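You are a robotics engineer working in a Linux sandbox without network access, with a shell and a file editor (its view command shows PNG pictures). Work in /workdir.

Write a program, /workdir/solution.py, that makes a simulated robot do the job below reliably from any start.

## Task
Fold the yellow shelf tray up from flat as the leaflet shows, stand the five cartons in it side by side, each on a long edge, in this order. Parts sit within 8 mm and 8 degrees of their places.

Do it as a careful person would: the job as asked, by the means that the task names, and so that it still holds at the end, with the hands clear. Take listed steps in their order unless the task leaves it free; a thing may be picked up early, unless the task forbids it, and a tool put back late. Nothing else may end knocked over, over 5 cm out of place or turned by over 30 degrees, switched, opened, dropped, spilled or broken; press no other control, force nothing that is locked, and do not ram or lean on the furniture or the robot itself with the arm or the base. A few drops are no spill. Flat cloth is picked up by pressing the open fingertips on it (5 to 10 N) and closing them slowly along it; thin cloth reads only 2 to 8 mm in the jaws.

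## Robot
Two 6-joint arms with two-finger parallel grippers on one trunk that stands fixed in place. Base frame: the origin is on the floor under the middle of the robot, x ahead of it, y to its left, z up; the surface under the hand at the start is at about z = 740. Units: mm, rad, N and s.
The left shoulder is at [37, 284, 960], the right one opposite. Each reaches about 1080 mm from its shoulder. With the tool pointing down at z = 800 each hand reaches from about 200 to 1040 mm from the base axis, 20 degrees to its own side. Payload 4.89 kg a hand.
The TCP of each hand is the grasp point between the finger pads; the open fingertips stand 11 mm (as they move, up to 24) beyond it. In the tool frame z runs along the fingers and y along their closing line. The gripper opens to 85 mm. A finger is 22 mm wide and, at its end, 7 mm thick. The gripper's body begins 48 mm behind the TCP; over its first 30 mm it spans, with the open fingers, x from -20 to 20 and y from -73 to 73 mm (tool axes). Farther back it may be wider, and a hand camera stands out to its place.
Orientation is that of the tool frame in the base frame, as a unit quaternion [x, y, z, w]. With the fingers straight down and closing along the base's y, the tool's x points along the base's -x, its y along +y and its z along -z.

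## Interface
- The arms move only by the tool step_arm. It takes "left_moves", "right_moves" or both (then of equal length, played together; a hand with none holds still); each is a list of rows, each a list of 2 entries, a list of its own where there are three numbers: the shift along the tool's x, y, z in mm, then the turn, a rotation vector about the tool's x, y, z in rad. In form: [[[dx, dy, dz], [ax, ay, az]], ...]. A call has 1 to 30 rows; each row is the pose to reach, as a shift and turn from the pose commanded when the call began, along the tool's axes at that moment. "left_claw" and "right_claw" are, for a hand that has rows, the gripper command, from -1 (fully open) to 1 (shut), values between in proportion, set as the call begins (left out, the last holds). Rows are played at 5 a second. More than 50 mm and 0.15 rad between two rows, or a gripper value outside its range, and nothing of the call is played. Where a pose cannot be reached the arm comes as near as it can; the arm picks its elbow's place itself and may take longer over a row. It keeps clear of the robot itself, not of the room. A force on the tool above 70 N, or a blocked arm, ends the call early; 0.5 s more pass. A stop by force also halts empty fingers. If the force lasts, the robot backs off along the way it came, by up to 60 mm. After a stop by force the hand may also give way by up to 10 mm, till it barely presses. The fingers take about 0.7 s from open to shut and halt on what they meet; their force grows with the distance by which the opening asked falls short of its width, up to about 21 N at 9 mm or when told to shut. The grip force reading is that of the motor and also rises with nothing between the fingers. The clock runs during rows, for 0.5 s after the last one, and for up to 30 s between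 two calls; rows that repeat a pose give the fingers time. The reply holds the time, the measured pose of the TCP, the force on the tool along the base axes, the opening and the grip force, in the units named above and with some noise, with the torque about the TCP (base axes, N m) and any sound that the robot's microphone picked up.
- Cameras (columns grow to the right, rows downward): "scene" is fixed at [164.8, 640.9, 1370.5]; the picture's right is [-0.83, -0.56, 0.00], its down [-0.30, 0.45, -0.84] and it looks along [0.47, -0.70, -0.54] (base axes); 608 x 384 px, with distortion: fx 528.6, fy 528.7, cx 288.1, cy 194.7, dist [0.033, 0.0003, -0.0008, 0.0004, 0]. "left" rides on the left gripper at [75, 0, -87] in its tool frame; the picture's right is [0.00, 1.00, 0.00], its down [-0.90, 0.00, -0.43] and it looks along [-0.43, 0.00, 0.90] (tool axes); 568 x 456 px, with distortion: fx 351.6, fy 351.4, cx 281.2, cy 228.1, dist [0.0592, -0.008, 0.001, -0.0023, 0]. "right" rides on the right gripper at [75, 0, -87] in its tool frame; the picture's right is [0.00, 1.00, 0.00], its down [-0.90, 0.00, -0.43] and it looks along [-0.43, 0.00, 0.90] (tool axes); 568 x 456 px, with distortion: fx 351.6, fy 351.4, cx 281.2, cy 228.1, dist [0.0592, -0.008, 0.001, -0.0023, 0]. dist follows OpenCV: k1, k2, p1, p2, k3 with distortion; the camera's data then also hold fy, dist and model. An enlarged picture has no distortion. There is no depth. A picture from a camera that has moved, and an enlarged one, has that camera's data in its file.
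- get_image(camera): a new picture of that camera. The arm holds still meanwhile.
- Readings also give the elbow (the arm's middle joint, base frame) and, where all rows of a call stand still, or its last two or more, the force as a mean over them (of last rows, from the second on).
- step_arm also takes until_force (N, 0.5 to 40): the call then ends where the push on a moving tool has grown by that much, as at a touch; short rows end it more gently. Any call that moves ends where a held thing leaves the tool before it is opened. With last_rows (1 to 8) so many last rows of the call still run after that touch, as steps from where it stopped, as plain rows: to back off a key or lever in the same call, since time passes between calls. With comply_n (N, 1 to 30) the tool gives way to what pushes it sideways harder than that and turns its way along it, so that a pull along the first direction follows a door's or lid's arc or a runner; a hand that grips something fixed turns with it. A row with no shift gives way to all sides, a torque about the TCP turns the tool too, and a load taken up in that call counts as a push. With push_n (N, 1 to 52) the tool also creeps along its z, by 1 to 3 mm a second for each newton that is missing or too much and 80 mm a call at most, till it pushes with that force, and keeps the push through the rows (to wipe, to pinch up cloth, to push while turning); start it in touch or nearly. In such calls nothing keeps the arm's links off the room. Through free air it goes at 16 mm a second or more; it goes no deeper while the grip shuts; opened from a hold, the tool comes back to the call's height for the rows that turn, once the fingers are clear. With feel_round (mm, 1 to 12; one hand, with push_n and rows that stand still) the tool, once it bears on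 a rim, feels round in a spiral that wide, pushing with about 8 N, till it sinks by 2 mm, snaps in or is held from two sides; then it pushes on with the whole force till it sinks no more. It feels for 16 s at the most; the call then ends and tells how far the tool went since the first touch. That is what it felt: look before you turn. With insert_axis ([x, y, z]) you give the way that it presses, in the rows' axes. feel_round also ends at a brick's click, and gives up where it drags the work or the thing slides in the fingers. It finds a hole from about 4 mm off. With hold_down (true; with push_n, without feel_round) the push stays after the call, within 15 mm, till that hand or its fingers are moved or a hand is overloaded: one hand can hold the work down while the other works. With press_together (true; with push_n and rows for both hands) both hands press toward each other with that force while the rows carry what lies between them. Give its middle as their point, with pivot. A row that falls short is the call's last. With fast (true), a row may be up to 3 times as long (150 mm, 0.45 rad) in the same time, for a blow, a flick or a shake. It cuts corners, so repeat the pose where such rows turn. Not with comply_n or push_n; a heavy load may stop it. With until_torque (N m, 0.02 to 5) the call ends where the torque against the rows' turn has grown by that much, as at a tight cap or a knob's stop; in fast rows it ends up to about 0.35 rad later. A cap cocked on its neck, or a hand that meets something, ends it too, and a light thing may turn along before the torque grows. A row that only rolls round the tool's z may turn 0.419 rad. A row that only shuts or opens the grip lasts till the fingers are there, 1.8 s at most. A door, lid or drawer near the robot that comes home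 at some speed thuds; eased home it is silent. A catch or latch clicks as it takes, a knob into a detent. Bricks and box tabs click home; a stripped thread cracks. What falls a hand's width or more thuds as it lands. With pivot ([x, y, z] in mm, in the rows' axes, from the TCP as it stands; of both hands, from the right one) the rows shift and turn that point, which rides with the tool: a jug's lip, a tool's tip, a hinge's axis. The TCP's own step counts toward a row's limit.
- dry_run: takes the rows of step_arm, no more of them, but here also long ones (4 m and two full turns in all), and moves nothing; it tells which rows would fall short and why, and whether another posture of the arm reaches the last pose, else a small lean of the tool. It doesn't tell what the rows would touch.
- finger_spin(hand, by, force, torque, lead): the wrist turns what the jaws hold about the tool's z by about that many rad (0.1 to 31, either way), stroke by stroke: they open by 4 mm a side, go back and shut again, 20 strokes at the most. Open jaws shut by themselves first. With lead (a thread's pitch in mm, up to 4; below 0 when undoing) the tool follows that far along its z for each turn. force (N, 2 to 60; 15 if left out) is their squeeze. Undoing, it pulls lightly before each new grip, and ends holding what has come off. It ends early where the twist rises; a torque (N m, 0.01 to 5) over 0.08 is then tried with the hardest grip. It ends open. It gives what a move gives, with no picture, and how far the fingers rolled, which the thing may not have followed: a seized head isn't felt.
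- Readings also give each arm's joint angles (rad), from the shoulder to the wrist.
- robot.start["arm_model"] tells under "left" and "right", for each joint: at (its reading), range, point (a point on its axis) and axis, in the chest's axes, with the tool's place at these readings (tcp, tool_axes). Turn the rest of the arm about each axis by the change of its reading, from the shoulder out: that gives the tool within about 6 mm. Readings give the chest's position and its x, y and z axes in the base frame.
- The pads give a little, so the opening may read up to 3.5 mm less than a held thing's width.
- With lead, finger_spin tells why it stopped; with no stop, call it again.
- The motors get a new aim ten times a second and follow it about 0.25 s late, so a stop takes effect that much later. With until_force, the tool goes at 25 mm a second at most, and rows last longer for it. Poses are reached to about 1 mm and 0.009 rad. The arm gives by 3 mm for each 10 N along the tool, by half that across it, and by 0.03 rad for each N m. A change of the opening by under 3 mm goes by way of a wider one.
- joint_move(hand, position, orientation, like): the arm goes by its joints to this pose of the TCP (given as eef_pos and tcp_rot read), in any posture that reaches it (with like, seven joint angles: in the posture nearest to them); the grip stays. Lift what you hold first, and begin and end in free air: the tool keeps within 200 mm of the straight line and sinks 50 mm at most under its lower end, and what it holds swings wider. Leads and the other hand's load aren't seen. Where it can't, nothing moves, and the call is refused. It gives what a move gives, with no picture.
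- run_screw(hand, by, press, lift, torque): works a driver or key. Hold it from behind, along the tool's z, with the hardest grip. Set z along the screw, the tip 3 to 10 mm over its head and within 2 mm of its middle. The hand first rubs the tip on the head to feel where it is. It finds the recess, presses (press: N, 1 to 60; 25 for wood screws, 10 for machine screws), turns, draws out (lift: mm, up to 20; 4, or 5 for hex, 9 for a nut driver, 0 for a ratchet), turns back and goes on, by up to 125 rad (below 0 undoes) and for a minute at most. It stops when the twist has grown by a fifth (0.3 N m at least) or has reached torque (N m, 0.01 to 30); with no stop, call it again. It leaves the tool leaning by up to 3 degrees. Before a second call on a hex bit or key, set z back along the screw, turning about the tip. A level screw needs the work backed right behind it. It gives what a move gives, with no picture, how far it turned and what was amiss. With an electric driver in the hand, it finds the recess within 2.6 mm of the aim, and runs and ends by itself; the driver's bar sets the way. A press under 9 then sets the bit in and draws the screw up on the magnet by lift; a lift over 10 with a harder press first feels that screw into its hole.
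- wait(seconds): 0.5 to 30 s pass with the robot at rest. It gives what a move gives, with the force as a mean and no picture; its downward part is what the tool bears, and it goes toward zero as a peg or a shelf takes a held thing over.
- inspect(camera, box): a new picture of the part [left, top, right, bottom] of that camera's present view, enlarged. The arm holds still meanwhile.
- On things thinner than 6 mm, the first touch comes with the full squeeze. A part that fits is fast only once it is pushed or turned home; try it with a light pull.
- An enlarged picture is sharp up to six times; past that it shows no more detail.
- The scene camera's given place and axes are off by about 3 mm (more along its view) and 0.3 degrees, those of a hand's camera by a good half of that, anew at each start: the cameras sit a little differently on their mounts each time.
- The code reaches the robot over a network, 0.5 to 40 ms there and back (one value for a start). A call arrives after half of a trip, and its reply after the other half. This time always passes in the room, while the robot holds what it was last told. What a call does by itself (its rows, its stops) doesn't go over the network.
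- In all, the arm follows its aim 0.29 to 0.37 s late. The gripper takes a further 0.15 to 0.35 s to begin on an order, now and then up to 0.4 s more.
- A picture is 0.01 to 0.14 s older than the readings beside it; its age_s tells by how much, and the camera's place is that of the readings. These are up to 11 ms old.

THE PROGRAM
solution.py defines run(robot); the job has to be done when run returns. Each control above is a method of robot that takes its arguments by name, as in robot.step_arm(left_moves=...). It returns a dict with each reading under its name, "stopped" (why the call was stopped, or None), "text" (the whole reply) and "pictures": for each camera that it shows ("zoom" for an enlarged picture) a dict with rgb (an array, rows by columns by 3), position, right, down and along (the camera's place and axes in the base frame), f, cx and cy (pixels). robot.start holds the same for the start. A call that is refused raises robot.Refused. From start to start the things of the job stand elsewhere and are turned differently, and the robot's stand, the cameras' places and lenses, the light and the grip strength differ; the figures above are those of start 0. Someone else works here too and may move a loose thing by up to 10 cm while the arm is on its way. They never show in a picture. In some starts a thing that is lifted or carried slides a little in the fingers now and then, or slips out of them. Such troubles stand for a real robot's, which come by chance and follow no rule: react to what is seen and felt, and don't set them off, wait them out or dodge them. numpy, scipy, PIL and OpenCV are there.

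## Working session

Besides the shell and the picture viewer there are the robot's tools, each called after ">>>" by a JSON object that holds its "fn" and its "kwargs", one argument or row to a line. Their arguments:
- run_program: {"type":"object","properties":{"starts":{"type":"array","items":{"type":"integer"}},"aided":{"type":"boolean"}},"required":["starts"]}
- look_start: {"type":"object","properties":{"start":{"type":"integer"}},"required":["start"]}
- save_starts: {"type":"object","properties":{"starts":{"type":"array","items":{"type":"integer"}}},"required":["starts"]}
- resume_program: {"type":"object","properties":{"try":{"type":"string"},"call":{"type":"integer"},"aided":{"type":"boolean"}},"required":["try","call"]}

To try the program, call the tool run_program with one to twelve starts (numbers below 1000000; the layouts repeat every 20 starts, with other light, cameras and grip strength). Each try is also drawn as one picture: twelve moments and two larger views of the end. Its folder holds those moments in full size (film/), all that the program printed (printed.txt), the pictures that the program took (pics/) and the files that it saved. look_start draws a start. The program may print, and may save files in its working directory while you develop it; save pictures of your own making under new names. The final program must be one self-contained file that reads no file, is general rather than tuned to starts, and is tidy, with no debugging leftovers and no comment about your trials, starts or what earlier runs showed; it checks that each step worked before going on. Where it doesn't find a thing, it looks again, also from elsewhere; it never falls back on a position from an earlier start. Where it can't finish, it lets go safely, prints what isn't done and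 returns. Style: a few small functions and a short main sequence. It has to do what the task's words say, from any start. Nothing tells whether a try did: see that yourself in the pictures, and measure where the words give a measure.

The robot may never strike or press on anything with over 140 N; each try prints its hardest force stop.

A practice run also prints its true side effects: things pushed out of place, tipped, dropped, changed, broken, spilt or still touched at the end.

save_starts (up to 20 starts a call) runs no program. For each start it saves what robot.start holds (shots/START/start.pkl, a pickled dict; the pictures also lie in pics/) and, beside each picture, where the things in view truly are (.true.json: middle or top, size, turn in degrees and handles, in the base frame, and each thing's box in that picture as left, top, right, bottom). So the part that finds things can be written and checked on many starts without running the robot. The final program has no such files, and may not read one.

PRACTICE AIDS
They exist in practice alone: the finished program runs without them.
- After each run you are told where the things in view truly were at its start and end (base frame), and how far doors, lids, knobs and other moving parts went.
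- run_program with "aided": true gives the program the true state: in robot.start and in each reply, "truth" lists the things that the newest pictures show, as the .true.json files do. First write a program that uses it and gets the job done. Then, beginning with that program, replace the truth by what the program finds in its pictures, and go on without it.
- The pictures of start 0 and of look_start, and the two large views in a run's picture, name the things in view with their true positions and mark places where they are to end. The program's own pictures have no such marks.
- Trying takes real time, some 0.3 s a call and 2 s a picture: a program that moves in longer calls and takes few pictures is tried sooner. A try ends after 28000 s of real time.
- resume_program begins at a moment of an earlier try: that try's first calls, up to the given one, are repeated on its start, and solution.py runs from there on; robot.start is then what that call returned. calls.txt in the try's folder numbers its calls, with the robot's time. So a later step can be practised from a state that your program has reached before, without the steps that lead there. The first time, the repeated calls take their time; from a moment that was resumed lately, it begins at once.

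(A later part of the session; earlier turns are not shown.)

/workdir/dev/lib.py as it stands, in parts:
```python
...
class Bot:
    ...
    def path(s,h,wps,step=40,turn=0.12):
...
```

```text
truly, at the start (base frame, mm): yellow shelf tray middle [706.0, -24.0, 741.0], turned -91.0 degrees; sealed battery carton middle [794.0, 347.0, 800.0], turned -8.0 degrees; sealed battery carton middle [786.0, 292.0, 800.0], turned -8.0 degrees; sealed battery carton middle [779.0, 236.0, 800.0], turned -8.0 degrees; sealed battery carton middle [663.0, -314.0, 800.0], turned -35.0 degrees; sealed battery carton middle [631.0, -360.0, 800.0], turned -35.0 degrees; yellow shelf tray right front ear middle [623.0, -152.0, 741.0], turned to 0.0 degrees (shut 90.0, open 0.0); carton comb middle [647.0, -337.0, 755.0], turned -125.0 degrees; yellow shelf tray right inner wall middle [701.0, -214.0, 741.0], turned to -0.0 degrees (shut 90.0, open 0.0); yellow shelf tray right wall top middle [702.0, -186.0, 741.0], turned to -0.0 degrees (shut 90.0, open 0.0); yellow shelf tray right outer wall middle [703.0, -158.0, 741.0], turned to 0.0 degrees (shut 90.0, open 0.0); yellow shelf tray left front ear middle [629.0, 107.0, 741.0], turned to -0.0 degrees (shut 90.0, open 0.0); yellow shelf tray front wall middle [625.0, -22.0, 741.0], turned to -0.0 degrees (shut 90.0, open 0.0); yellow shelf tray left inner wall middle [710.0, 166.0, 741.0], turned to -0.0 degrees (shut 90.0, open 0.0); yellow shelf tray left wall top middle [709.0, 138.0, 741.0], turned to -0.0 degrees (shut 90.0, open 0.0); yellow shelf tray right back ear middle [782.0, -155.0, 741.0], turned to 0.0 degrees (shut 90.0, open 0.0)
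truly, at the end (base frame, mm): sealed battery carton middle [699.0, -92.0, 796.0], turned -91.0 degrees; sealed battery carton middle [719.0, -93.0, 796.0], turned -91.0 degrees; sealed battery carton middle [740.0, -92.0, 796.0], turned -91.0 degrees; sealed battery carton middle [678.0, -92.0, 796.0], turned -91.0 degrees; sealed battery carton middle [658.0, -91.0, 796.0], turned -91.0 degrees; carton comb middle [646.0, -338.0, 755.0], turned -125.0 degrees; carton comb middle [786.0, 292.0, 755.0], turned -98.0 degrees; yellow shelf tray right wall top middle [695.0, -199.0, 793.0], turned to 88.2 degrees (shut 90.0, open 0.0); yellow shelf tray right outer wall middle [695.0, -201.0, 767.0], turned to 89.5 degrees (shut 90.0, open 0.0); yellow shelf tray front wall middle [642.0, -92.0, 767.0], turned to 89.6 degrees (shut 90.0, open 0.0)
truly, parts that move: yellow shelf tray right front ear turns from 90 (shut) to 0 (open) degrees: 0 at the start, -43.4 to 152.4 on the way, 89.5 at the end; yellow shelf tray right inner wall turns from 90 (shut) to 0 (open) degrees: -0 at the start, -0 to 107.5 on the way, 91 at the end; yellow shelf tray right wall top turns from 90 (shut) to 0 (open) degrees: -0 at the start, -1.2 to 101.4 on the way, 88.2 at the end; yellow shelf tray right outer wall turns from 90 (shut) to 0 (open) degrees: 0 at the start, 0 to 90.9 on the way, 89.5 at the end; yellow shelf tray left front ear turns from 90 (shut) to 0 (open) degrees: -0 at the start, -43.4 to 154.3 on the way, 89.5 at the end; yellow shelf tray front wall turns from 90 (shut) to 0 (open) degrees: -0 at the start, -0 to 153.3 on the way, 89.6 at the end; yellow shelf tray left inner wall turns from 90 (shut) to 0 (open) degrees: -0 at the start, -0 to 103.4 on the way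, 92.2 at the end; yellow shelf tray left wall top turns from 90 (shut) to 0 (open) degrees: -0 at the start, -0 to 102.9 on the way, 87.9 at the end
Trouble: the carton slipped out of the right hand.
The tray is folded and holds the five cartons.

start 228: the program ran to its end; ended at 913 s after 476 calls; force stops 0; side effects: none; picture: runs/074_start228/film.png
truly, at the start (base frame, mm): yellow shelf tray middle [519.0, 55.0, 741.0], turned -137.0 degrees; sealed battery carton middle [537.0, 418.0, 800.0], turned 15.0 degrees; sealed battery carton middle [551.0, 364.0, 800.0], turned 15.0 degrees; sealed battery carton middle [565.0, 310.0, 800.0], turned 15.0 degrees; sealed battery carton middle [600.0, -229.0, 800.0], turned -8.0 degrees; sealed battery carton middle [593.0, -284.0, 800.0], turned -8.0 degrees; carton comb middle [597.0, -256.0, 755.0], turned -98.0 degrees; carton comb middle [551.0, 364.0, 755.0], turned -75.0 degrees; yellow shelf tray right back ear middle [477.0, -91.0, 741.0], turned to 0.0 degrees (shut 90.0, open 0.0); yellow shelf tray back wall middle [574.0, -5.0, 741.0], turned to -0.0 degrees (shut 90.0, open 0.0); yellow shelf tray left front ear middle [560.0, 201.0, 741.0], turned to -0.0 degrees (shut 90.0, open 0.0); yellow shelf tray left inner wall middle [659.0, 184.0, 741.0], turned to -0.0 degrees (shut 90.0, open 0.0); yellow shelf tray left wall top middle [638.0, 165.0, 741.0], turned to -0.0 degrees (shut 90.0, open 0.0); yellow shelf tray left outer wall middle [617.0, 146.0, 741.0], turned to 0.0 degrees (shut 90.0, open 0.0); yellow shelf tray right outer wall middle [420.0, -36.0, 741.0], turned to 0.0 degrees (shut 90.0, open 0.0); yellow shelf tray left back ear middle [668.0, 84.0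, 741.0], turned to 0.0 degrees (shut 90.0, open 0.0)
truly, at the end (base frame, mm): yellow shelf tray middle [444.0, 85.0, 741.0], turned -90.0 degrees; sealed battery carton middle [445.0, 86.0, 796.0], turned -90.0 degrees; sealed battery carton middle [466.0, 87.0, 796.0], turned -90.0 degrees; sealed battery carton middle [486.0, 86.0, 796.0], turned -90.0 degrees; sealed battery carton middle [425.0, 87.0, 796.0], turned -90.0 degrees; sealed battery carton middle [404.0, 85.0, 796.0], turned -90.0 degrees; carton comb middle [597.0, -256.0, 755.0], turned -98.0 degrees; carton comb middle [551.0, 364.0, 755.0], turned -75.0 degrees; yellow shelf tray left wall top middle [444.0, 191.0, 793.0], turned to 86.7 degrees (shut 90.0, open 0.0); yellow shelf tray left outer wall middle [444.0, 193.0, 767.0], turned to 89.5 degrees (shut 90.0, open 0.0); yellow shelf tray left inner wall middle [444.0, 188.0, 768.0], turned to 92.5 degrees (shut 90.0, open 0.0); yellow shelf tray right wall top middle [444.0, -21.0, 793.0], turned to 88.7 degrees (shut 90.0, open 0.0)
truly, parts that move: yellow shelf tray right back ear turns from 90 (shut) to 0 (open) degrees: 0 at the start, -57 to 151.2 on the way, 89.5 at the end; yellow shelf tray back wall turns from 90 (shut) to 0 (open) degrees: -0 at the start, -0 to 156.7 on the way, 91.1 at the end; yellow shelf tray left front ear turns from 90 (shut) to 0 (open) degrees: -0 at the start, -35.6 to 157.9 on the way, 89.5 at the end; yellow shelf tray left inner wall turns from 90 (shut) to 0 (open) degrees: -0 at the start, -0 to 94.6 on the way, 92.5 at the end; yellow shelf tray left wall top turns from 90 (shut) to 0 (open) degrees: -0 at the start, -0 to 102.3 on the way, 86.7 at the end; yellow shelf tray left outer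 wall turns from 90 (shut) to 0 (open) degrees: 0 at the start, -0.1 to 91 on the way, 89.5 at the end; yellow shelf tray right outer wall turns from 90 (shut) to 0 (open) degrees: 0 at the start, -0.1 to 91 on the way, 89.5 at the end; yellow shelf tray left back ear turns from 90 (shut) to 0 (open) degrees: 0 at the start, -57 to 152.5 on the way, 89.5 at the end
The tray is folded and holds the five cartons.

start 229: the program ran to its end; ended at 972 s after 492 calls; force stops 0; side effects: none; picture: runs/074_start229/film.png
truly, at the start (base frame, mm): yellow shelf tray middle [583.0, -76.0, 741.0], turned -138.0 degrees; sealed battery carton middle [625.0, 379.0, 800.0], turned -33.0 degrees; sealed battery carton middle [594.0, 332.0, 800.0], turned -33.0 degrees; sealed battery carton middle [564.0, 285.0, 800.0], turned -33.0 degrees; sealed battery carton middle [573.0, -288.0, 800.0], turned 22.0 degrees; sealed battery carton middle [594.0, -339.0, 800.0], turned 22.0 degrees; carton comb middle [594.0, 332.0, 755.0], turned -123.0 degrees; carton comb middle [584.0, -314.0, 755.0], turned -68.0 degrees; yellow shelf tray right back ear middle [540.0, -221.0, 741.0], turned to 0.0 degrees (shut 90.0, open 0.0); yellow shelf tray left front ear middle [626.0, 70.0, 741.0], turned to -0.0 degrees (shut 90.0, open 0.0); yellow shelf tray right wall top middle [462.0, -184.0, 741.0], turned to -0.0 degrees (shut 90.0, open 0.0); yellow shelf tray right outer wall middle [483.0, -165.0, 741.0], turned to 0.0 degrees (shut 90.0, open 0.0); yellow shelf tray right inner wall middle [441.0, -203.0, 741.0], turned to -0.0 degrees (shut 90.0, open 0.0); yellow shelf tray back wall middle [637.0, -136.0, 741.0], turned to -0.0 degrees (shut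 90.0, open 0.0); yellow shelf tray left inner wall middle [724.0, 52.0, 741.0], turned to -0.0 degrees (shut 90.0, open 0.0); yellow shelf tray left wall top middle [704.0, 33.0, 741.0], turned to -0.0 degrees (shut 90.0, open 0.0)
truly, at the end (base frame, mm): yellow shelf tray middle [485.0, 24.0, 741.0], turned -91.0 degrees; sealed battery carton middle [487.0, 26.0, 796.0], turned -91.0 degrees; sealed battery carton middle [508.0, 26.0, 796.0], turned -91.0 degrees; sealed battery carton middle [528.0, 25.0, 796.0], turned -91.0 degrees; sealed battery carton middle [467.0, 25.0, 796.0], turned -91.0 degrees; sealed battery carton middle [445.0, 25.0, 796.0], turned -91.0 degrees; carton comb middle [594.0, 332.0, 755.0], turned -123.0 degrees; carton comb middle [584.0, -314.0, 755.0], turned -68.0 degrees; yellow shelf tray left wall top middle [487.0, 130.0, 793.0], turned to 87.8 degrees (shut 90.0, open 0.0); yellow shelf tray right wall top middle [483.0, -82.0, 793.0], turned to 88.5 degrees (shut 90.0, open 0.0); yellow shelf tray left outer wall middle [487.0, 132.0, 767.0], turned to 89.5 degrees (shut 90.0, open 0.0); yellow shelf tray left inner wall middle [487.0, 127.0, 768.0], turned to 91.4 degrees (shut 90.0, open 0.0); yellow shelf tray right outer wall middle [483.0, -84.0, 767.0], turned to 89.5 degrees (shut 90.0, open 0.0); yellow shelf tray right inner wall middle [483.0, -79.0, 768.0], turned to 91.5 degrees (shut 90.0, open 0.0)
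truly, parts that move: yellow shelf tray right back ear turns from 90 (shut) to 0 (open) degrees: 0 at the start, -50.4 to 152.2 on the way, 89.5 at the end; yellow shelf tray left front ear turns from 90 (shut) to 0 (open) degrees: -0 at the start, -42.4 to 157.4 on the way, 89.5 at the end; yellow shelf tray right wall top turns from 90 (shut) to 0 (open) degrees: -0 at the start, -0 to 103.7 on the way, 88.5 at the end; yellow shelf tray right outer wall turns from 90 (shut) to 0 (open) degrees: 0 at the start, -0.1 to 90.9 on the way, 89.5 at the end; yellow shelf tray right inner wall turns from 90 (shut) to 0 (open) degrees: -0 at the start, -0 to 108.6 on the way, 91.5 at the end; yellow shelf tray back wall turns from 90 (shut) to 0 (open) degrees: -0 at the start, -0 to 155 on the way, 90.7 at the end; yellow shelf tray left inner wall turns from 90 (shut) to 0 (open) degrees: -0 at the start, -0 to 93.1 on the way, 91.4 at the end; yellow shelf tray left wall top turns from 90 (shut) to 0 (open) degrees: -0 at the start, -0 to 103.8 on the way, 87.8 at the end
The tray is folded and holds the five cartons.

start 230: the program ran to its end; ended at 913 s after 465 calls; force stops 0; side effects: none; picture: runs/074_start230/film.png
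truly, at the start (base frame, mm): yellow shelf tray middle [652.0, -161.0, 741.0], turned -119.0 degrees; sealed battery carton middle [671.0, 312.0, 800.0], turned 30.0 degrees; sealed battery carton middle [699.0, 263.0, 800.0], turned 30.0 degrees; sealed battery carton middle [726.0, 215.0, 800.0], turned 30.0 degrees; sealed battery carton middle [695.0, -380.0, 800.0], turned 8.0 degrees; sealed battery carton middle [703.0, -435.0, 800.0], turned 8.0 degrees; yellow shelf tray right inner wall middle [560.0, -328.0, 741.0], turned to -0.0 degrees (shut 90.0, open 0.0); carton comb middle [699.0, -407.0, 755.0], turned -82.0 degrees; yellow shelf tray right wall top middle [573.0, -303.0, 741.0], turned to -0.0 degrees (shut 90.0, open 0.0); yellow shelf tray right back ear middle [659.0, -313.0, 741.0], turned to 0.0 degrees (shut 90.0, open 0.0); yellow shelf tray right outer wall middle [587.0, -279.0, 741.0], turned to 0.0 degrees (shut 90.0, open 0.0); yellow shelf tray right front ear middle [520.0, -236.0, 741.0], turned to 0.0 degrees (shut 90.0, open 0.0); yellow shelf tray back wall middle [723.0, -201.0, 741.0], turned to -0.0 degrees (shut 90.0, open 0.0); yellow shelf tray left front ear middle [646.0, -10.0, 741.0], turned to -0.0 degrees (shut 90.0, open 0.0); yellow shelf tray front wall middle [581.0, -122.0, 741.0], turned to -0.0 degrees (shut 90.0, open 0.0); carton comb middle [699.0, 263.0, 755.0], turned -60.0 degrees
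truly, at the end (base frame, mm): yellow shelf tray middle [662.0, -116.0, 741.0], turned -115.0 degrees; sealed battery carton middle [664.0, -117.0, 796.0], turned -115.0 degrees; sealed battery carton middle [683.0, -125.0, 796.0], turned -115.0 degrees; sealed battery carton middle [702.0, -133.0, 796.0], turned -115.0 degrees; sealed battery carton middle [646.0, -107.0, 796.0], turned -115.0 degrees; sealed battery carton middle [627.0, -99.0, 796.0], turned -115.0 degrees; carton comb middle [699.0, -407.0, 755.0], turned -82.0 degrees; carton comb middle [699.0, 263.0, 755.0], turned -60.0 degrees; yellow shelf tray right wall top middle [617.0, -212.0, 793.0], turned to 89.0 degrees (shut 90.0, open 0.0); yellow shelf tray right outer wall middle [616.0, -214.0, 767.0], turned to 89.5 degrees (shut 90.0, open 0.0)
truly, parts that move: yellow shelf tray right inner wall turns from 90 (shut) to 0 (open) degrees: -0 at the start, -0 to 100.5 on the way, 91.2 at the end; yellow shelf tray right wall top turns from 90 (shut) to 0 (open) degrees: -0 at the start, -0 to 103.8 on the way, 89 at the end; yellow shelf tray right back ear turns from 90 (shut) to 0 (open) degrees: 0 at the start, -55.2 to 145.8 on the way, 89.5 at the end; yellow shelf tray right outer wall turns from 90 (shut) to 0 (open) degrees: 0 at the start, 0 to 90.7 on the way, 89.5 at the end; yellow shelf tray right front ear turns from 90 (shut) to 0 (open) degrees: 0 at the start, -27.7 to 151.2 on the way, 89.5 at the end; yellow shelf tray back wall turns from 90 (shut) to 0 (open) degrees: -0 at the start, -0 to 156.2 on the way, 91.1 at the end; yellow shelf tray left front ear turns from 90 (shut) to 0 (open) degrees: -0 at the start, -27.7 to 159.6 on the way, 89.5 at the end; yellow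 shelf tray front wall turns from 90 (shut) to 0 (open) degrees: -0 at the start, -0 to 149.1 on the way, 88.1 at the end
The tray is folded and holds the five cartons.

start 231: the program ran to its end; ended at 956 s after 483 calls; force stops 0; side effects: none; picture: runs/074_start231/film.png
truly, at the start (base frame, mm): yellow shelf tray middle [616.0, 107.0, 741.0], turned -115.0 degrees; sealed battery carton middle [621.0, 473.0, 800.0], turned 9.0 degrees; sealed battery carton middle [630.0, 418.0, 800.0], turned 9.0 degrees; sealed battery carton middle [638.0, 362.0, 800.0], turned 9.0 degrees; sealed battery carton middle [527.0, -165.0, 800.0], turned -10.0 degrees; sealed battery carton middle [518.0, -220.0, 800.0], turned -10.0 degrees; yellow shelf tray right inner wall middle [536.0, -65.0, 741.0], turned to -0.0 degrees (shut 90.0, open 0.0); yellow shelf tray right wall top middle [548.0, -40.0, 741.0], turned to -0.0 degrees (shut 90.0, open 0.0); yellow shelf tray right outer wall middle [560.0, -14.0, 741.0], turned to 0.0 degrees (shut 90.0, open 0.0); carton comb middle [522.0, -192.0, 755.0], turned -100.0 degrees; yellow shelf tray right back ear middle [634.0, -43.0, 741.0], turned to 0.0 degrees (shut 90.0, open 0.0); yellow shelf tray right front ear middle [490.0, 23.0, 741.0], turned to 0.0 degrees (shut 90.0, open 0.0); carton comb middle [630.0, 418.0, 755.0], turned -81.0 degrees; yellow shelf tray left front ear middle [598.0, 258.0, 741.0], turned to -0.0 degrees (shut 90.0, open 0.0); yellow shelf tray back wall middle [690.0, 73.0, 741.0], turned to -0.0 degrees (shut 90.0, open 0.0); yellow shelf tray front wall middle [543.0, 141.0, 741.0], turned to -0.0 degrees (shut 90.0, open 0.0)
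truly, at the end (base frame, mm): sealed battery carton middle [666.0, 128.0, 796.0], turned -86.0 degrees; sealed battery carton middle [687.0, 128.0, 796.0], turned -86.0 degrees; sealed battery carton middle [707.0, 131.0, 796.0], turned -86.0 degrees; sealed battery carton middle [646.0, 127.0, 796.0], turned -86.0 degrees; sealed battery carton middle [623.0, 126.0, 796.0], turned -86.0 degrees; carton comb middle [522.0, -192.0, 755.0], turned -100.0 degrees; carton comb middle [630.0, 418.0, 755.0], turned -81.0 degrees; yellow shelf tray left wall top middle [658.0, 233.0, 793.0], turned to 88.1 degrees (shut 90.0, open 0.0); yellow shelf tray left outer wall middle [657.0, 236.0, 767.0], turned to 89.5 degrees (shut 90.0, open 0.0); yellow shelf tray right wall top middle [673.0, 22.0, 793.0], turned to 87.4 degrees (shut 90.0, open 0.0)
truly, parts that move: yellow shelf tray right inner wall turns from 90 (shut) to 0 (open) degrees: -0 at the start, -0 to 106 on the way, 92.7 at the end; yellow shelf tray right wall top turns from 90 (shut) to 0 (open) degrees: -0 at the start, -0 to 103.5 on the way, 87.4 at the end; yellow shelf tray right outer wall turns from 90 (shut) to 0 (open) degrees: 0 at the start, 0 to 90.7 on the way, 89.5 at the end; yellow shelf tray right back ear turns from 90 (shut) to 0 (open) degrees: 0 at the start, -41.7 to 157.5 on the way, 89.5 at the end; yellow shelf tray right front ear turns from 90 (shut) to 0 (open) degrees: 0 at the start, -40.1 to 153.6 on the way, 89.5 at the end; yellow shelf tray left front ear turns from 90 (shut) to 0 (open) degrees: -0 at the start, -40.1 to 146.8 on the way, 89.5 at the end; yellow shelf tray back wall turns from 90 (shut) to 0 (open) degrees: -0 at the start, -0 to 152.9 on the way,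 90.8 at the end; yellow shelf tray front wall turns from 90 (shut) to 0 (open) degrees: -0 at the start, -0 to 152.5 on the way, 89.5 at the end
The tray is folded and holds the five cartons.

start 232: the program ran to its end; ended at 977 s after 480 calls; force stops 0; side effects: none; picture: runs/074_start232/film.png
truly, at the start (base frame, mm): yellow shelf tray middle [765.0, -43.0, 741.0], turned 39.0 degrees; sealed battery carton middle [718.0, 302.0, 800.0], turned 9.0 degrees; sealed battery carton middle [727.0, 247.0, 800.0], turned 9.0 degrees; sealed battery carton middle [736.0, 192.0, 800.0], turned 9.0 degrees; sealed battery carton middle [742.0, -390.0, 800.0], turned -27.0 degrees; sealed battery carton middle [716.0, -440.0, 800.0], turned -27.0 degrees; carton comb middle [727.0, 247.0, 755.0], turned -81.0 degrees; carton comb middle [729.0, -415.0, 755.0], turned -117.0 degrees; yellow shelf tray back wall middle [714.0, 20.0, 741.0], turned to -0.0 degrees (shut 90.0, open 0.0); yellow shelf tray right back ear middle [815.0, 101.0, 741.0], turned to 0.0 degrees (shut 90.0, open 0.0); yellow shelf tray left front ear middle [716.0, -186.0, 741.0], turned to -0.0 degrees (shut 90.0, open 0.0); yellow shelf tray left inner wall middle [619.0, -164.0, 741.0], turned to 0.0 degrees (shut 90.0, open 0.0); yellow shelf tray left back ear middle [615.0, -64.0, 741.0], turned to -0.0 degrees (shut 90.0, open 0.0); yellow shelf tray left wall top middle [640.0, -146.0, 741.0], turned to 0.0 degrees (shut 90.0, open 0.0); yellow shelf tray left outer wall middle [662.0, -128.0, 741.0], turned to 0.0 degrees (shut 90.0, open 0.0); yellow shelf tray right outer wall middle [869.0, 42.0, 741.0], turned to 0.0 degrees (shut 90.0, open 0.0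)
truly, at the end (base frame, mm): sealed battery carton middle [704.0, -83.0, 796.0], turned -126.0 degrees; sealed battery carton middle [721.0, -95.0, 796.0], turned -126.0 degrees; sealed battery carton middle [738.0, -106.0, 796.0], turned -126.0 degrees; sealed battery carton middle [688.0, -71.0, 796.0], turned -126.0 degrees; sealed battery carton middle [671.0, -57.0, 796.0], turned -126.0 degrees; carton comb middle [729.0, -415.0, 755.0], turned -117.0 degrees; carton comb middle [727.0, 247.0, 755.0], turned -81.0 degrees; yellow shelf tray left wall top middle [642.0, -169.0, 793.0], turned to 87.3 degrees (shut 90.0, open 0.0); yellow shelf tray left outer wall middle [640.0, -171.0, 767.0], turned to 89.5 degrees (shut 90.0, open 0.0); yellow shelf tray right wall top middle [766.0, 2.0, 793.0], turned to 87.7 degrees (shut 90.0, open 0.0)
truly, parts that move: yellow shelf tray back wall turns from 90 (shut) to 0 (open) degrees: -0 at the start, -0 to 150.1 on the way, 89.5 at the end; yellow shelf tray right back ear turns from 90 (shut) to 0 (open) degrees: 0 at the start, -28 to 160.3 on the way, 89.5 at the end; yellow shelf tray left front ear turns from 90 (shut) to 0 (open) degrees: -0 at the start, -47.7 to 152.7 on the way, 89.5 at the end; yellow shelf tray left inner wall turns from 90 (shut) to 0 (open) degrees: 0 at the start, 0 to 105.9 on the way, 91.9 at the end; yellow shelf tray left back ear turns from 90 (shut) to 0 (open) degrees: -0 at the start, -28 to 160.4 on the way, 89.5 at the end; yellow shelf tray left wall top turns from 90 (shut) to 0 (open) degrees: 0 at the start, 0 to 103.3 on the way, 87.3 at the end; yellow shelf tray left outer wall turns from 90 (shut) to 0 (open) degrees: 0 at the start, -0.1 to 91 on the way,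 89.5 at the end; yellow shelf tray right outer wall turns from 90 (shut) to 0 (open) degrees: 0 at the start, -0.1 to 91 on the way, 89.5 at the end
The tray is folded and holds the five cartons.

start 233: the program ran to its end; ended at 964 s after 479 calls; force stops 0; side effects: none; picture: runs/074_start233/film.png
truly, at the start (base frame, mm): yellow shelf tray middle [568.0, -68.0, 741.0], turned 63.0 degrees; sealed battery carton middle [578.0, 384.0, 800.0], turned 23.0 degrees; sealed battery carton middle [601.0, 333.0, 800.0], turned 23.0 degrees; sealed battery carton middle [623.0, 282.0, 800.0], turned 23.0 degrees; sealed battery carton middle [621.0, -357.0, 800.0], turned -32.0 degrees; sealed battery carton middle [591.0, -404.0, 800.0], turned -32.0 degrees; carton comb middle [606.0, -380.0, 755.0], turned -122.0 degrees; yellow shelf tray left front ear middle [581.0, -219.0, 741.0], turned to -0.0 degrees (shut 90.0, open 0.0); yellow shelf tray front wall middle [641.0, -105.0, 741.0], turned to -0.0 degrees (shut 90.0, open 0.0); yellow shelf tray left wall top middle [495.0, -212.0, 741.0], turned to -0.0 degrees (shut 90.0, open 0.0); yellow shelf tray left outer wall middle [508.0, -187.0, 741.0], turned to 0.0 degrees (shut 90.0, open 0.0); yellow shelf tray left inner wall middle [482.0, -237.0, 741.0], turned to -0.0 degrees (shut 90.0, open 0.0); leaflet middle [910.0, -76.0, 873.0], turned -71.0 degrees; yellow shelf tray right back ear middle [556.0, 84.0, 741.0], turned to 0.0 degrees (shut 90.0, open 0.0); carton comb middle [601.0, 333.0, 755.0], turned -67.0 degrees; yellow shelf tray right inner wall middle [655.0, 102.0, 741.0], turned to -0.0 degrees (shut 90.0, open 0.0)
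truly, at the end (base frame, mm): sealed battery carton middle [631.0, 3.0, 796.0], turned -91.0 degrees; sealed battery carton middle [652.0, 3.0, 796.0], turned -91.0 degrees; sealed battery carton middle [672.0, 4.0, 796.0], turned -91.0 degrees; sealed battery carton middle [611.0, 5.0, 796.0], turned -91.0 degrees; sealed battery carton middle [590.0, 6.0, 796.0], turned -91.0 degrees; carton comb middle [606.0, -380.0, 755.0], turned -122.0 degrees; carton comb middle [601.0, 333.0, 755.0], turned -67.0 degrees; yellow shelf tray right wall top middle [632.0, 109.0, 793.0], turned to 87.0 degrees (shut 90.0, open 0.0); yellow plug middle [576.0, -652.0, 746.0], turned 179.0 degrees; yellow shelf tray left wall top middle [628.0, -103.0, 793.0], turned to 88.0 degrees (shut 90.0, open 0.0)
truly, parts that move: yellow shelf tray left front ear turns from 90 (shut) to 0 (open) degrees: -0 at the start, -54.1 to 153.7 on the way, 89.5 at the end; yellow shelf tray front wall turns from 90 (shut) to 0 (open) degrees: -0 at the start, -0 to 156 on the way, 91 at the end; yellow shelf tray left wall top turns from 90 (shut) to 0 (open) degrees: -0 at the start, -0.1 to 103.1 on the way, 88 at the end; yellow shelf tray left outer wall turns from 90 (shut) to 0 (open) degrees: 0 at the start, 0 to 90.9 on the way, 89.5 at the end; yellow shelf tray left inner wall turns from 90 (shut) to 0 (open) degrees: -0 at the start, -0 to 108.5 on the way, 92.2 at the end; yellow shelf tray right back ear turns from 90 (shut) to 0 (open) degrees: 0 at the start, -44.2 to 157.1 on the way, 89.5 at the end; yellow shelf tray right inner wall turns from 90 (shut) to 0 (open) degrees: -0 at the start, -0 to 106.8 on the way, 92.2 at the end; yellow shelf tray left back ear turns from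 90 (shut) to 0 (open) degrees: 0 at the start, -44.2 to 154.2 on the way, 89.5 at the end
The tray is folded and holds the five cartons.

start 234: the program ran to its end; ended at 925 s after 478 calls; force stops 0; side effects: none; picture: runs/074_start234/film.png
truly, at the start (base frame, mm): yellow shelf tray middle [674.0, -13.0, 741.0], turned -133.0 degrees; sealed battery carton middle [611.0, 400.0, 800.0], turned 24.0 degrees; sealed battery carton middle [634.0, 348.0, 800.0], turned 24.0 degrees; sealed battery carton middle [657.0, 297.0, 800.0], turned 24.0 degrees; sealed battery carton middle [642.0, -295.0, 800.0], turned -1.0 degrees; sealed battery carton middle [642.0, -351.0, 800.0], turned -1.0 degrees; carton comb middle [634.0, 348.0, 755.0], turned -66.0 degrees; yellow shelf tray right inner wall middle [545.0, -152.0, 741.0], turned to -0.0 degrees (shut 90.0, open 0.0); yellow shelf tray right wall top middle [564.0, -131.0, 741.0], turned to -0.0 degrees (shut 90.0, open 0.0); yellow shelf tray right outer wall middle [583.0, -111.0, 741.0], turned to 0.0 degrees (shut 90.0, open 0.0); yellow shelf tray right back ear middle [644.0, -161.0, 741.0], turned to 0.0 degrees (shut 90.0, open 0.0); yellow shelf tray right front ear middle [528.0, -53.0, 741.0], turned to 0.0 degrees (shut 90.0, open 0.0); carton comb middle [642.0, -323.0, 755.0], turned -91.0 degrees; yellow shelf tray left front ear middle [705.0, 136.0, 741.0], turned to -0.0 degrees (shut 90.0, open 0.0); yellow shelf tray back wall middle [734.0, -68.0, 741.0], turned to -0.0 degrees (shut 90.0, open 0.0); yellow shelf tray front wall middle [615.0, 43.0, 741.0], turned to -0.0 degrees (shut 90.0, open 0.0)
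truly, at the end (base frame, mm): sealed battery carton middle [733.0, 51.0, 796.0], turned -91.0 degrees; sealed battery carton middle [754.0, 52.0, 796.0], turned -91.0 degrees; sealed battery carton middle [774.0, 50.0, 796.0], turned -91.0 degrees; sealed battery carton middle [713.0, 52.0, 796.0], turned -91.0 degrees; sealed battery carton middle [692.0, 51.0, 796.0], turned -91.0 degrees; carton comb middle [642.0, -323.0, 755.0], turned -91.0 degrees; carton comb middle [634.0, 348.0, 755.0], turned -66.0 degrees; yellow shelf tray left wall top middle [733.0, 156.0, 793.0], turned to 88.3 degrees (shut 90.0, open 0.0)
truly, parts that move: yellow shelf tray right inner wall turns from 90 (shut) to 0 (open) degrees: -0 at the start, -0 to 102.7 on the way, 91.1 at the end; yellow shelf tray right wall top turns from 90 (shut) to 0 (open) degrees: -0 at the start, -0 to 103.8 on the way, 89.1 at the end; yellow shelf tray right outer wall turns from 90 (shut) to 0 (open) degrees: 0 at the start, -0.1 to 90.9 on the way, 89.5 at the end; yellow shelf tray right back ear turns from 90 (shut) to 0 (open) degrees: 0 at the start, -41.4 to 154.3 on the way, 89.5 at the end; yellow shelf tray right front ear turns from 90 (shut) to 0 (open) degrees: 0 at the start, -41.6 to 153.5 on the way, 89.5 at the end; yellow shelf tray left front ear turns from 90 (shut) to 0 (open) degrees: -0 at the start, -41.6 to 152.9 on the way, 89.5 at the end; yellow shelf tray back wall turns from 90 (shut) to 0 (open) degrees: -0 at the start, -0 to 152.9 on the way, 90.3 at the end; yellow shelf tray front wall turns from 90 (shut) to 0 (open) degrees: -0 at the start, -0.1 to 152.9 on the way, 89.7 at the end
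The tray is folded and holds the five cartons.

start 235: the program ran to its end; ended at 937 s after 472 calls; force stops 0; side effects: none; picture: runs/074_start235/film.png
truly, at the start (base frame, mm): yellow shelf tray middle [569.0, -9.0, 741.0], turned -68.0 degrees; sealed battery carton middle [575.0, 358.0, 800.0], turned -22.0 degrees; sealed battery carton middle [554.0, 306.0, 800.0], turned -22.0 degrees; sealed battery carton middle [534.0, 253.0, 800.0], turned -22.0 degrees; sealed battery carton middle [603.0, -290.0, 800.0], turned 39.0 degrees; sealed battery carton middle [639.0, -334.0, 800.0], turned 39.0 degrees; carton comb middle [554.0, 306.0, 755.0], turned -112.0 degrees; carton comb middle [621.0, -312.0, 755.0], turned -51.0 degrees; yellow shelf tray left back ear middle [595.0, 141.0, 741.0], turned to 0.0 degrees (shut 90.0, open 0.0); yellow shelf tray left inner wall middle [498.0, 168.0, 741.0], turned to -0.0 degrees (shut 90.0, open 0.0); yellow shelf tray left wall top middle [509.0, 142.0, 741.0], turned to -0.0 degrees (shut 90.0, open 0.0); yellow shelf tray left outer wall middle [519.0, 116.0, 741.0], turned to 0.0 degrees (shut 90.0, open 0.0); yellow shelf tray right inner wall middle [639.0, -185.0, 741.0], turned to -0.0 degrees (shut 90.0, open 0.0); yellow shelf tray right wall top middle [629.0, -160.0, 741.0], turned to -0.0 degrees (shut 90.0, open 0.0); yellow shelf tray left front ear middle [447.0, 82.0, 741.0], turned to -0.0 degrees (shut 90.0, open 0.0); yellow shelf tray right outer wall middle [618.0, -133.0, 741.0], turned to 0.0 degrees (shut 90.0, open 0.0)
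truly, at the end (base frame, mm): sealed battery carton middle [526.0, -87.0, 796.0], turned -89.0 degrees; sealed battery carton middle [546.0, -87.0, 796.0], turned -89.0 degrees; sealed battery carton middle [567.0, -87.0, 796.0], turned -89.0 degrees; sealed battery carton middle [505.0, -87.0, 796.0], turned -89.0 degrees; sealed battery carton middle [484.0, -88.0, 796.0], turned -89.0 degrees; carton comb middle [554.0, 306.0, 755.0], turned -112.0 degrees; yellow shelf tray right wall top middle [525.0, -194.0, 793.0], turned to 88.0 degrees (shut 90.0, open 0.0); carton comb middle [621.0, -312.0, 755.0], turned -51.0 degrees; yellow shelf tray right outer wall middle [525.0, -197.0, 767.0], turned to 89.5 degrees (shut 90.0, open 0.0); yellow shelf tray right inner wall middle [525.0, -192.0, 768.0], turned to 91.2 degrees (shut 90.0, open 0.0); yellow shelf tray back wall middle [579.0, -88.0, 767.0], turned to 90.9 degrees (shut 90.0, open 0.0)
truly, parts that move: yellow shelf tray left back ear turns from 90 (shut) to 0 (open) degrees: 0 at the start, -59.8 to 156.4 on the way, 89.5 at the end; yellow shelf tray left inner wall turns from 90 (shut) to 0 (open) degrees: -0 at the start, -0 to 104.9 on the way, 92 at the end; yellow shelf tray left wall top turns from 90 (shut) to 0 (open) degrees: -0 at the start, -0 to 103.1 on the way, 88 at the end; yellow shelf tray left outer wall turns from 90 (shut) to 0 (open) degrees: 0 at the start, -0.1 to 91 on the way, 89.5 at the end; yellow shelf tray right inner wall turns from 90 (shut) to 0 (open) degrees: -0 at the start, -0 to 102.3 on the way, 91.2 at the end; yellow shelf tray right wall top turns from 90 (shut) to 0 (open) degrees: -0 at the start, -0 to 103.4 on the way, 88 at the end; yellow shelf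 tray left front ear turns from 90 (shut) to 0 (open) degrees: -0 at the start, -39.8 to 152.8 on the way, 89.5 at the end; yellow shelf tray right outer wall turns from 90 (shut) to 0 (open) degrees: 0 at the start, 0 to 90.8 on the way, 89.5 at the end
The tray is folded and holds the five cartons.
```

```bash
cd /workdir && cmp solution.py dev/final_v2.py && cmp solution.py runs/074_start235/solution.py && cmp solution.py runs/072_start212/solution.py && echo "solution.py is the program of both batches"; python3 -m py_compile solution.py && echo compiles; echo "file/debug words: $(grep -c 'pickle\|truth\|open(\|imwrite\|imread' solution.py)"; grep -H Trouble runs/074_*/printed.txt; python3 - <<'E'
import glob,os
from PIL import Image, ImageDraw
M=Image.new('RGB',(1600,353*3))
for i,s in enumerate(range(224,236)):
    fs=sorted(glob.glob(f'runs/074_start{s}/pics/*.png'))
    im=Image.open(fs[-1]).convert('RGB').crop((114,40,454,340)).resize((400,353))
    ImageDraw.Draw(im).text((4,4),f'{s} {os.path.basename(fs[-1])}',fill=(255,0,0))
    M.paste(im,((i%4)*400,(i//4)*353))
M.save('dev/m074_ends.png')
E
```

```text
solution.py is the program of both batches
compiles
file/debug words: 0
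runs/074_start227/printed.txt:Trouble: the carton slipped out of the right hand.
```

View /workdir/dev/m074_ends.png

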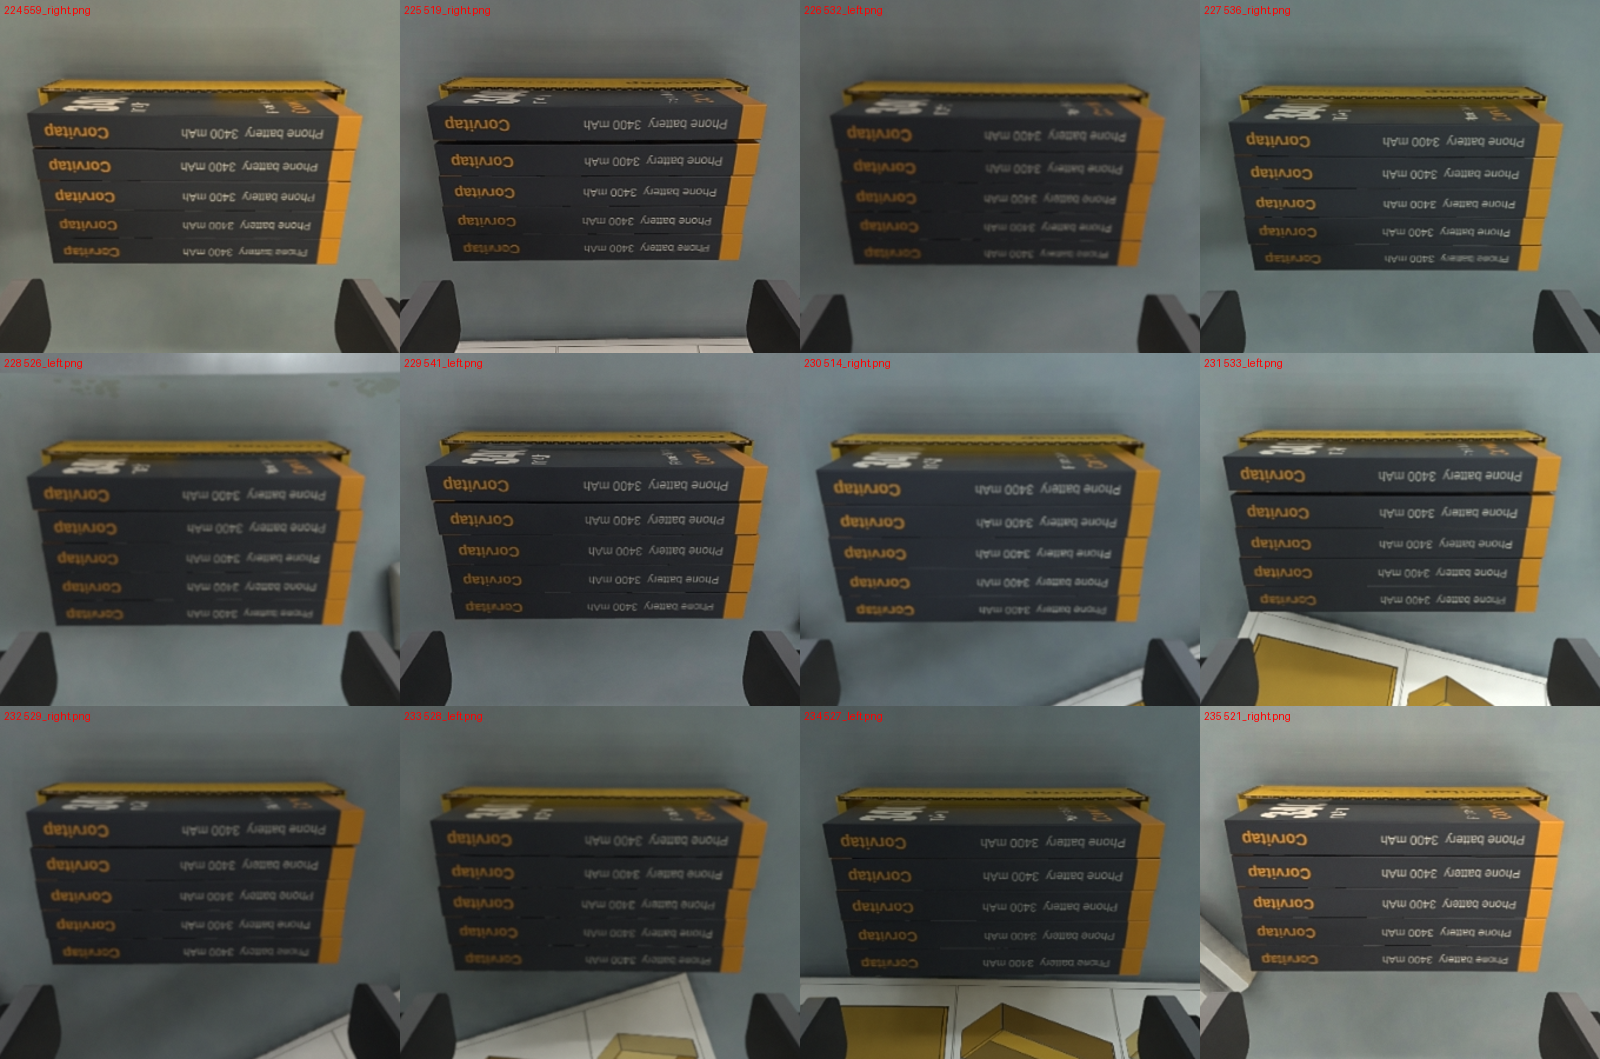

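View /workdir/runs/074_start227/film.png

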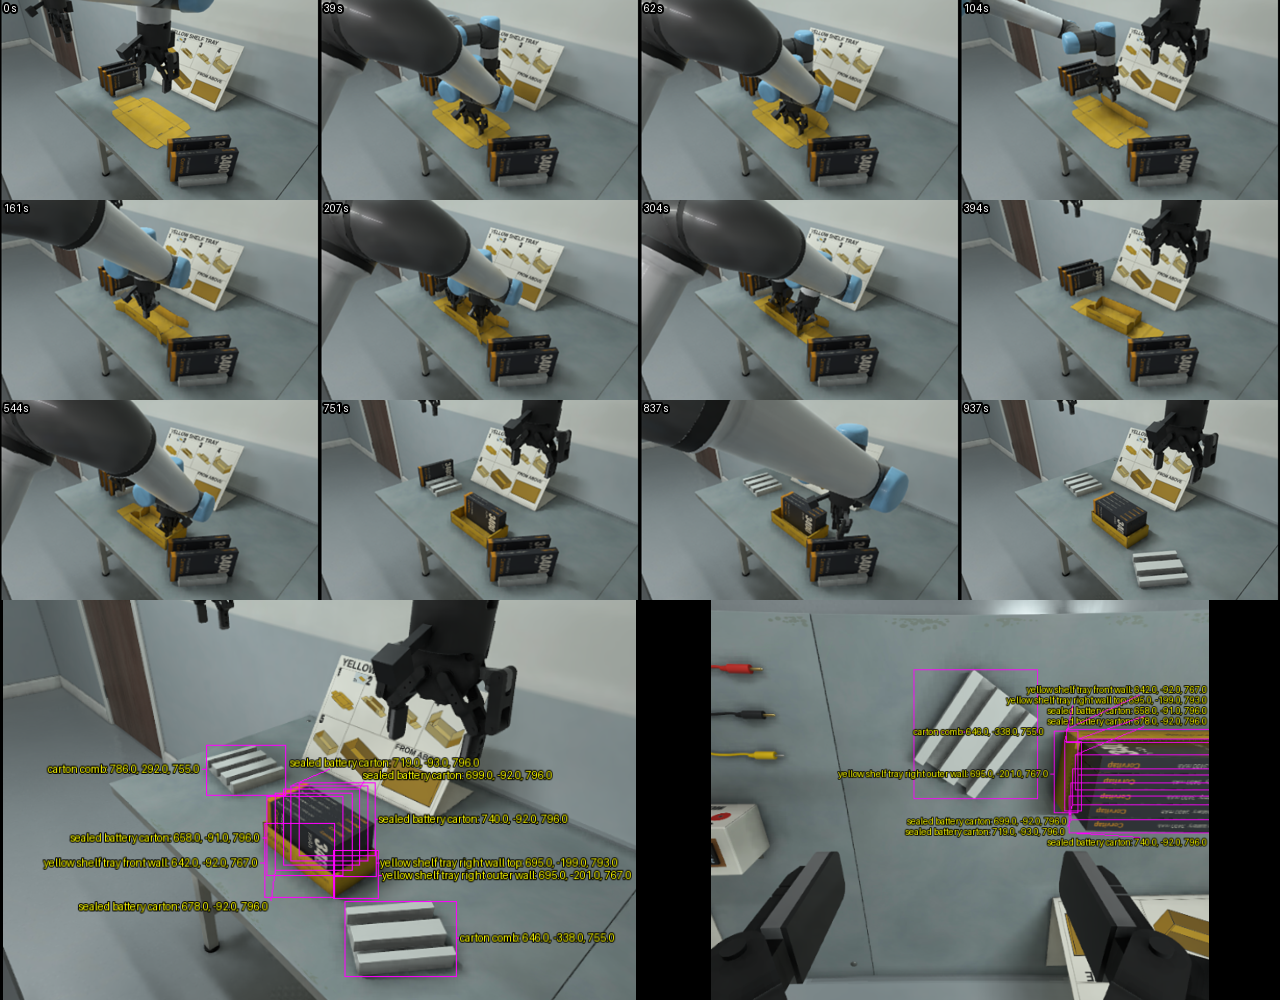

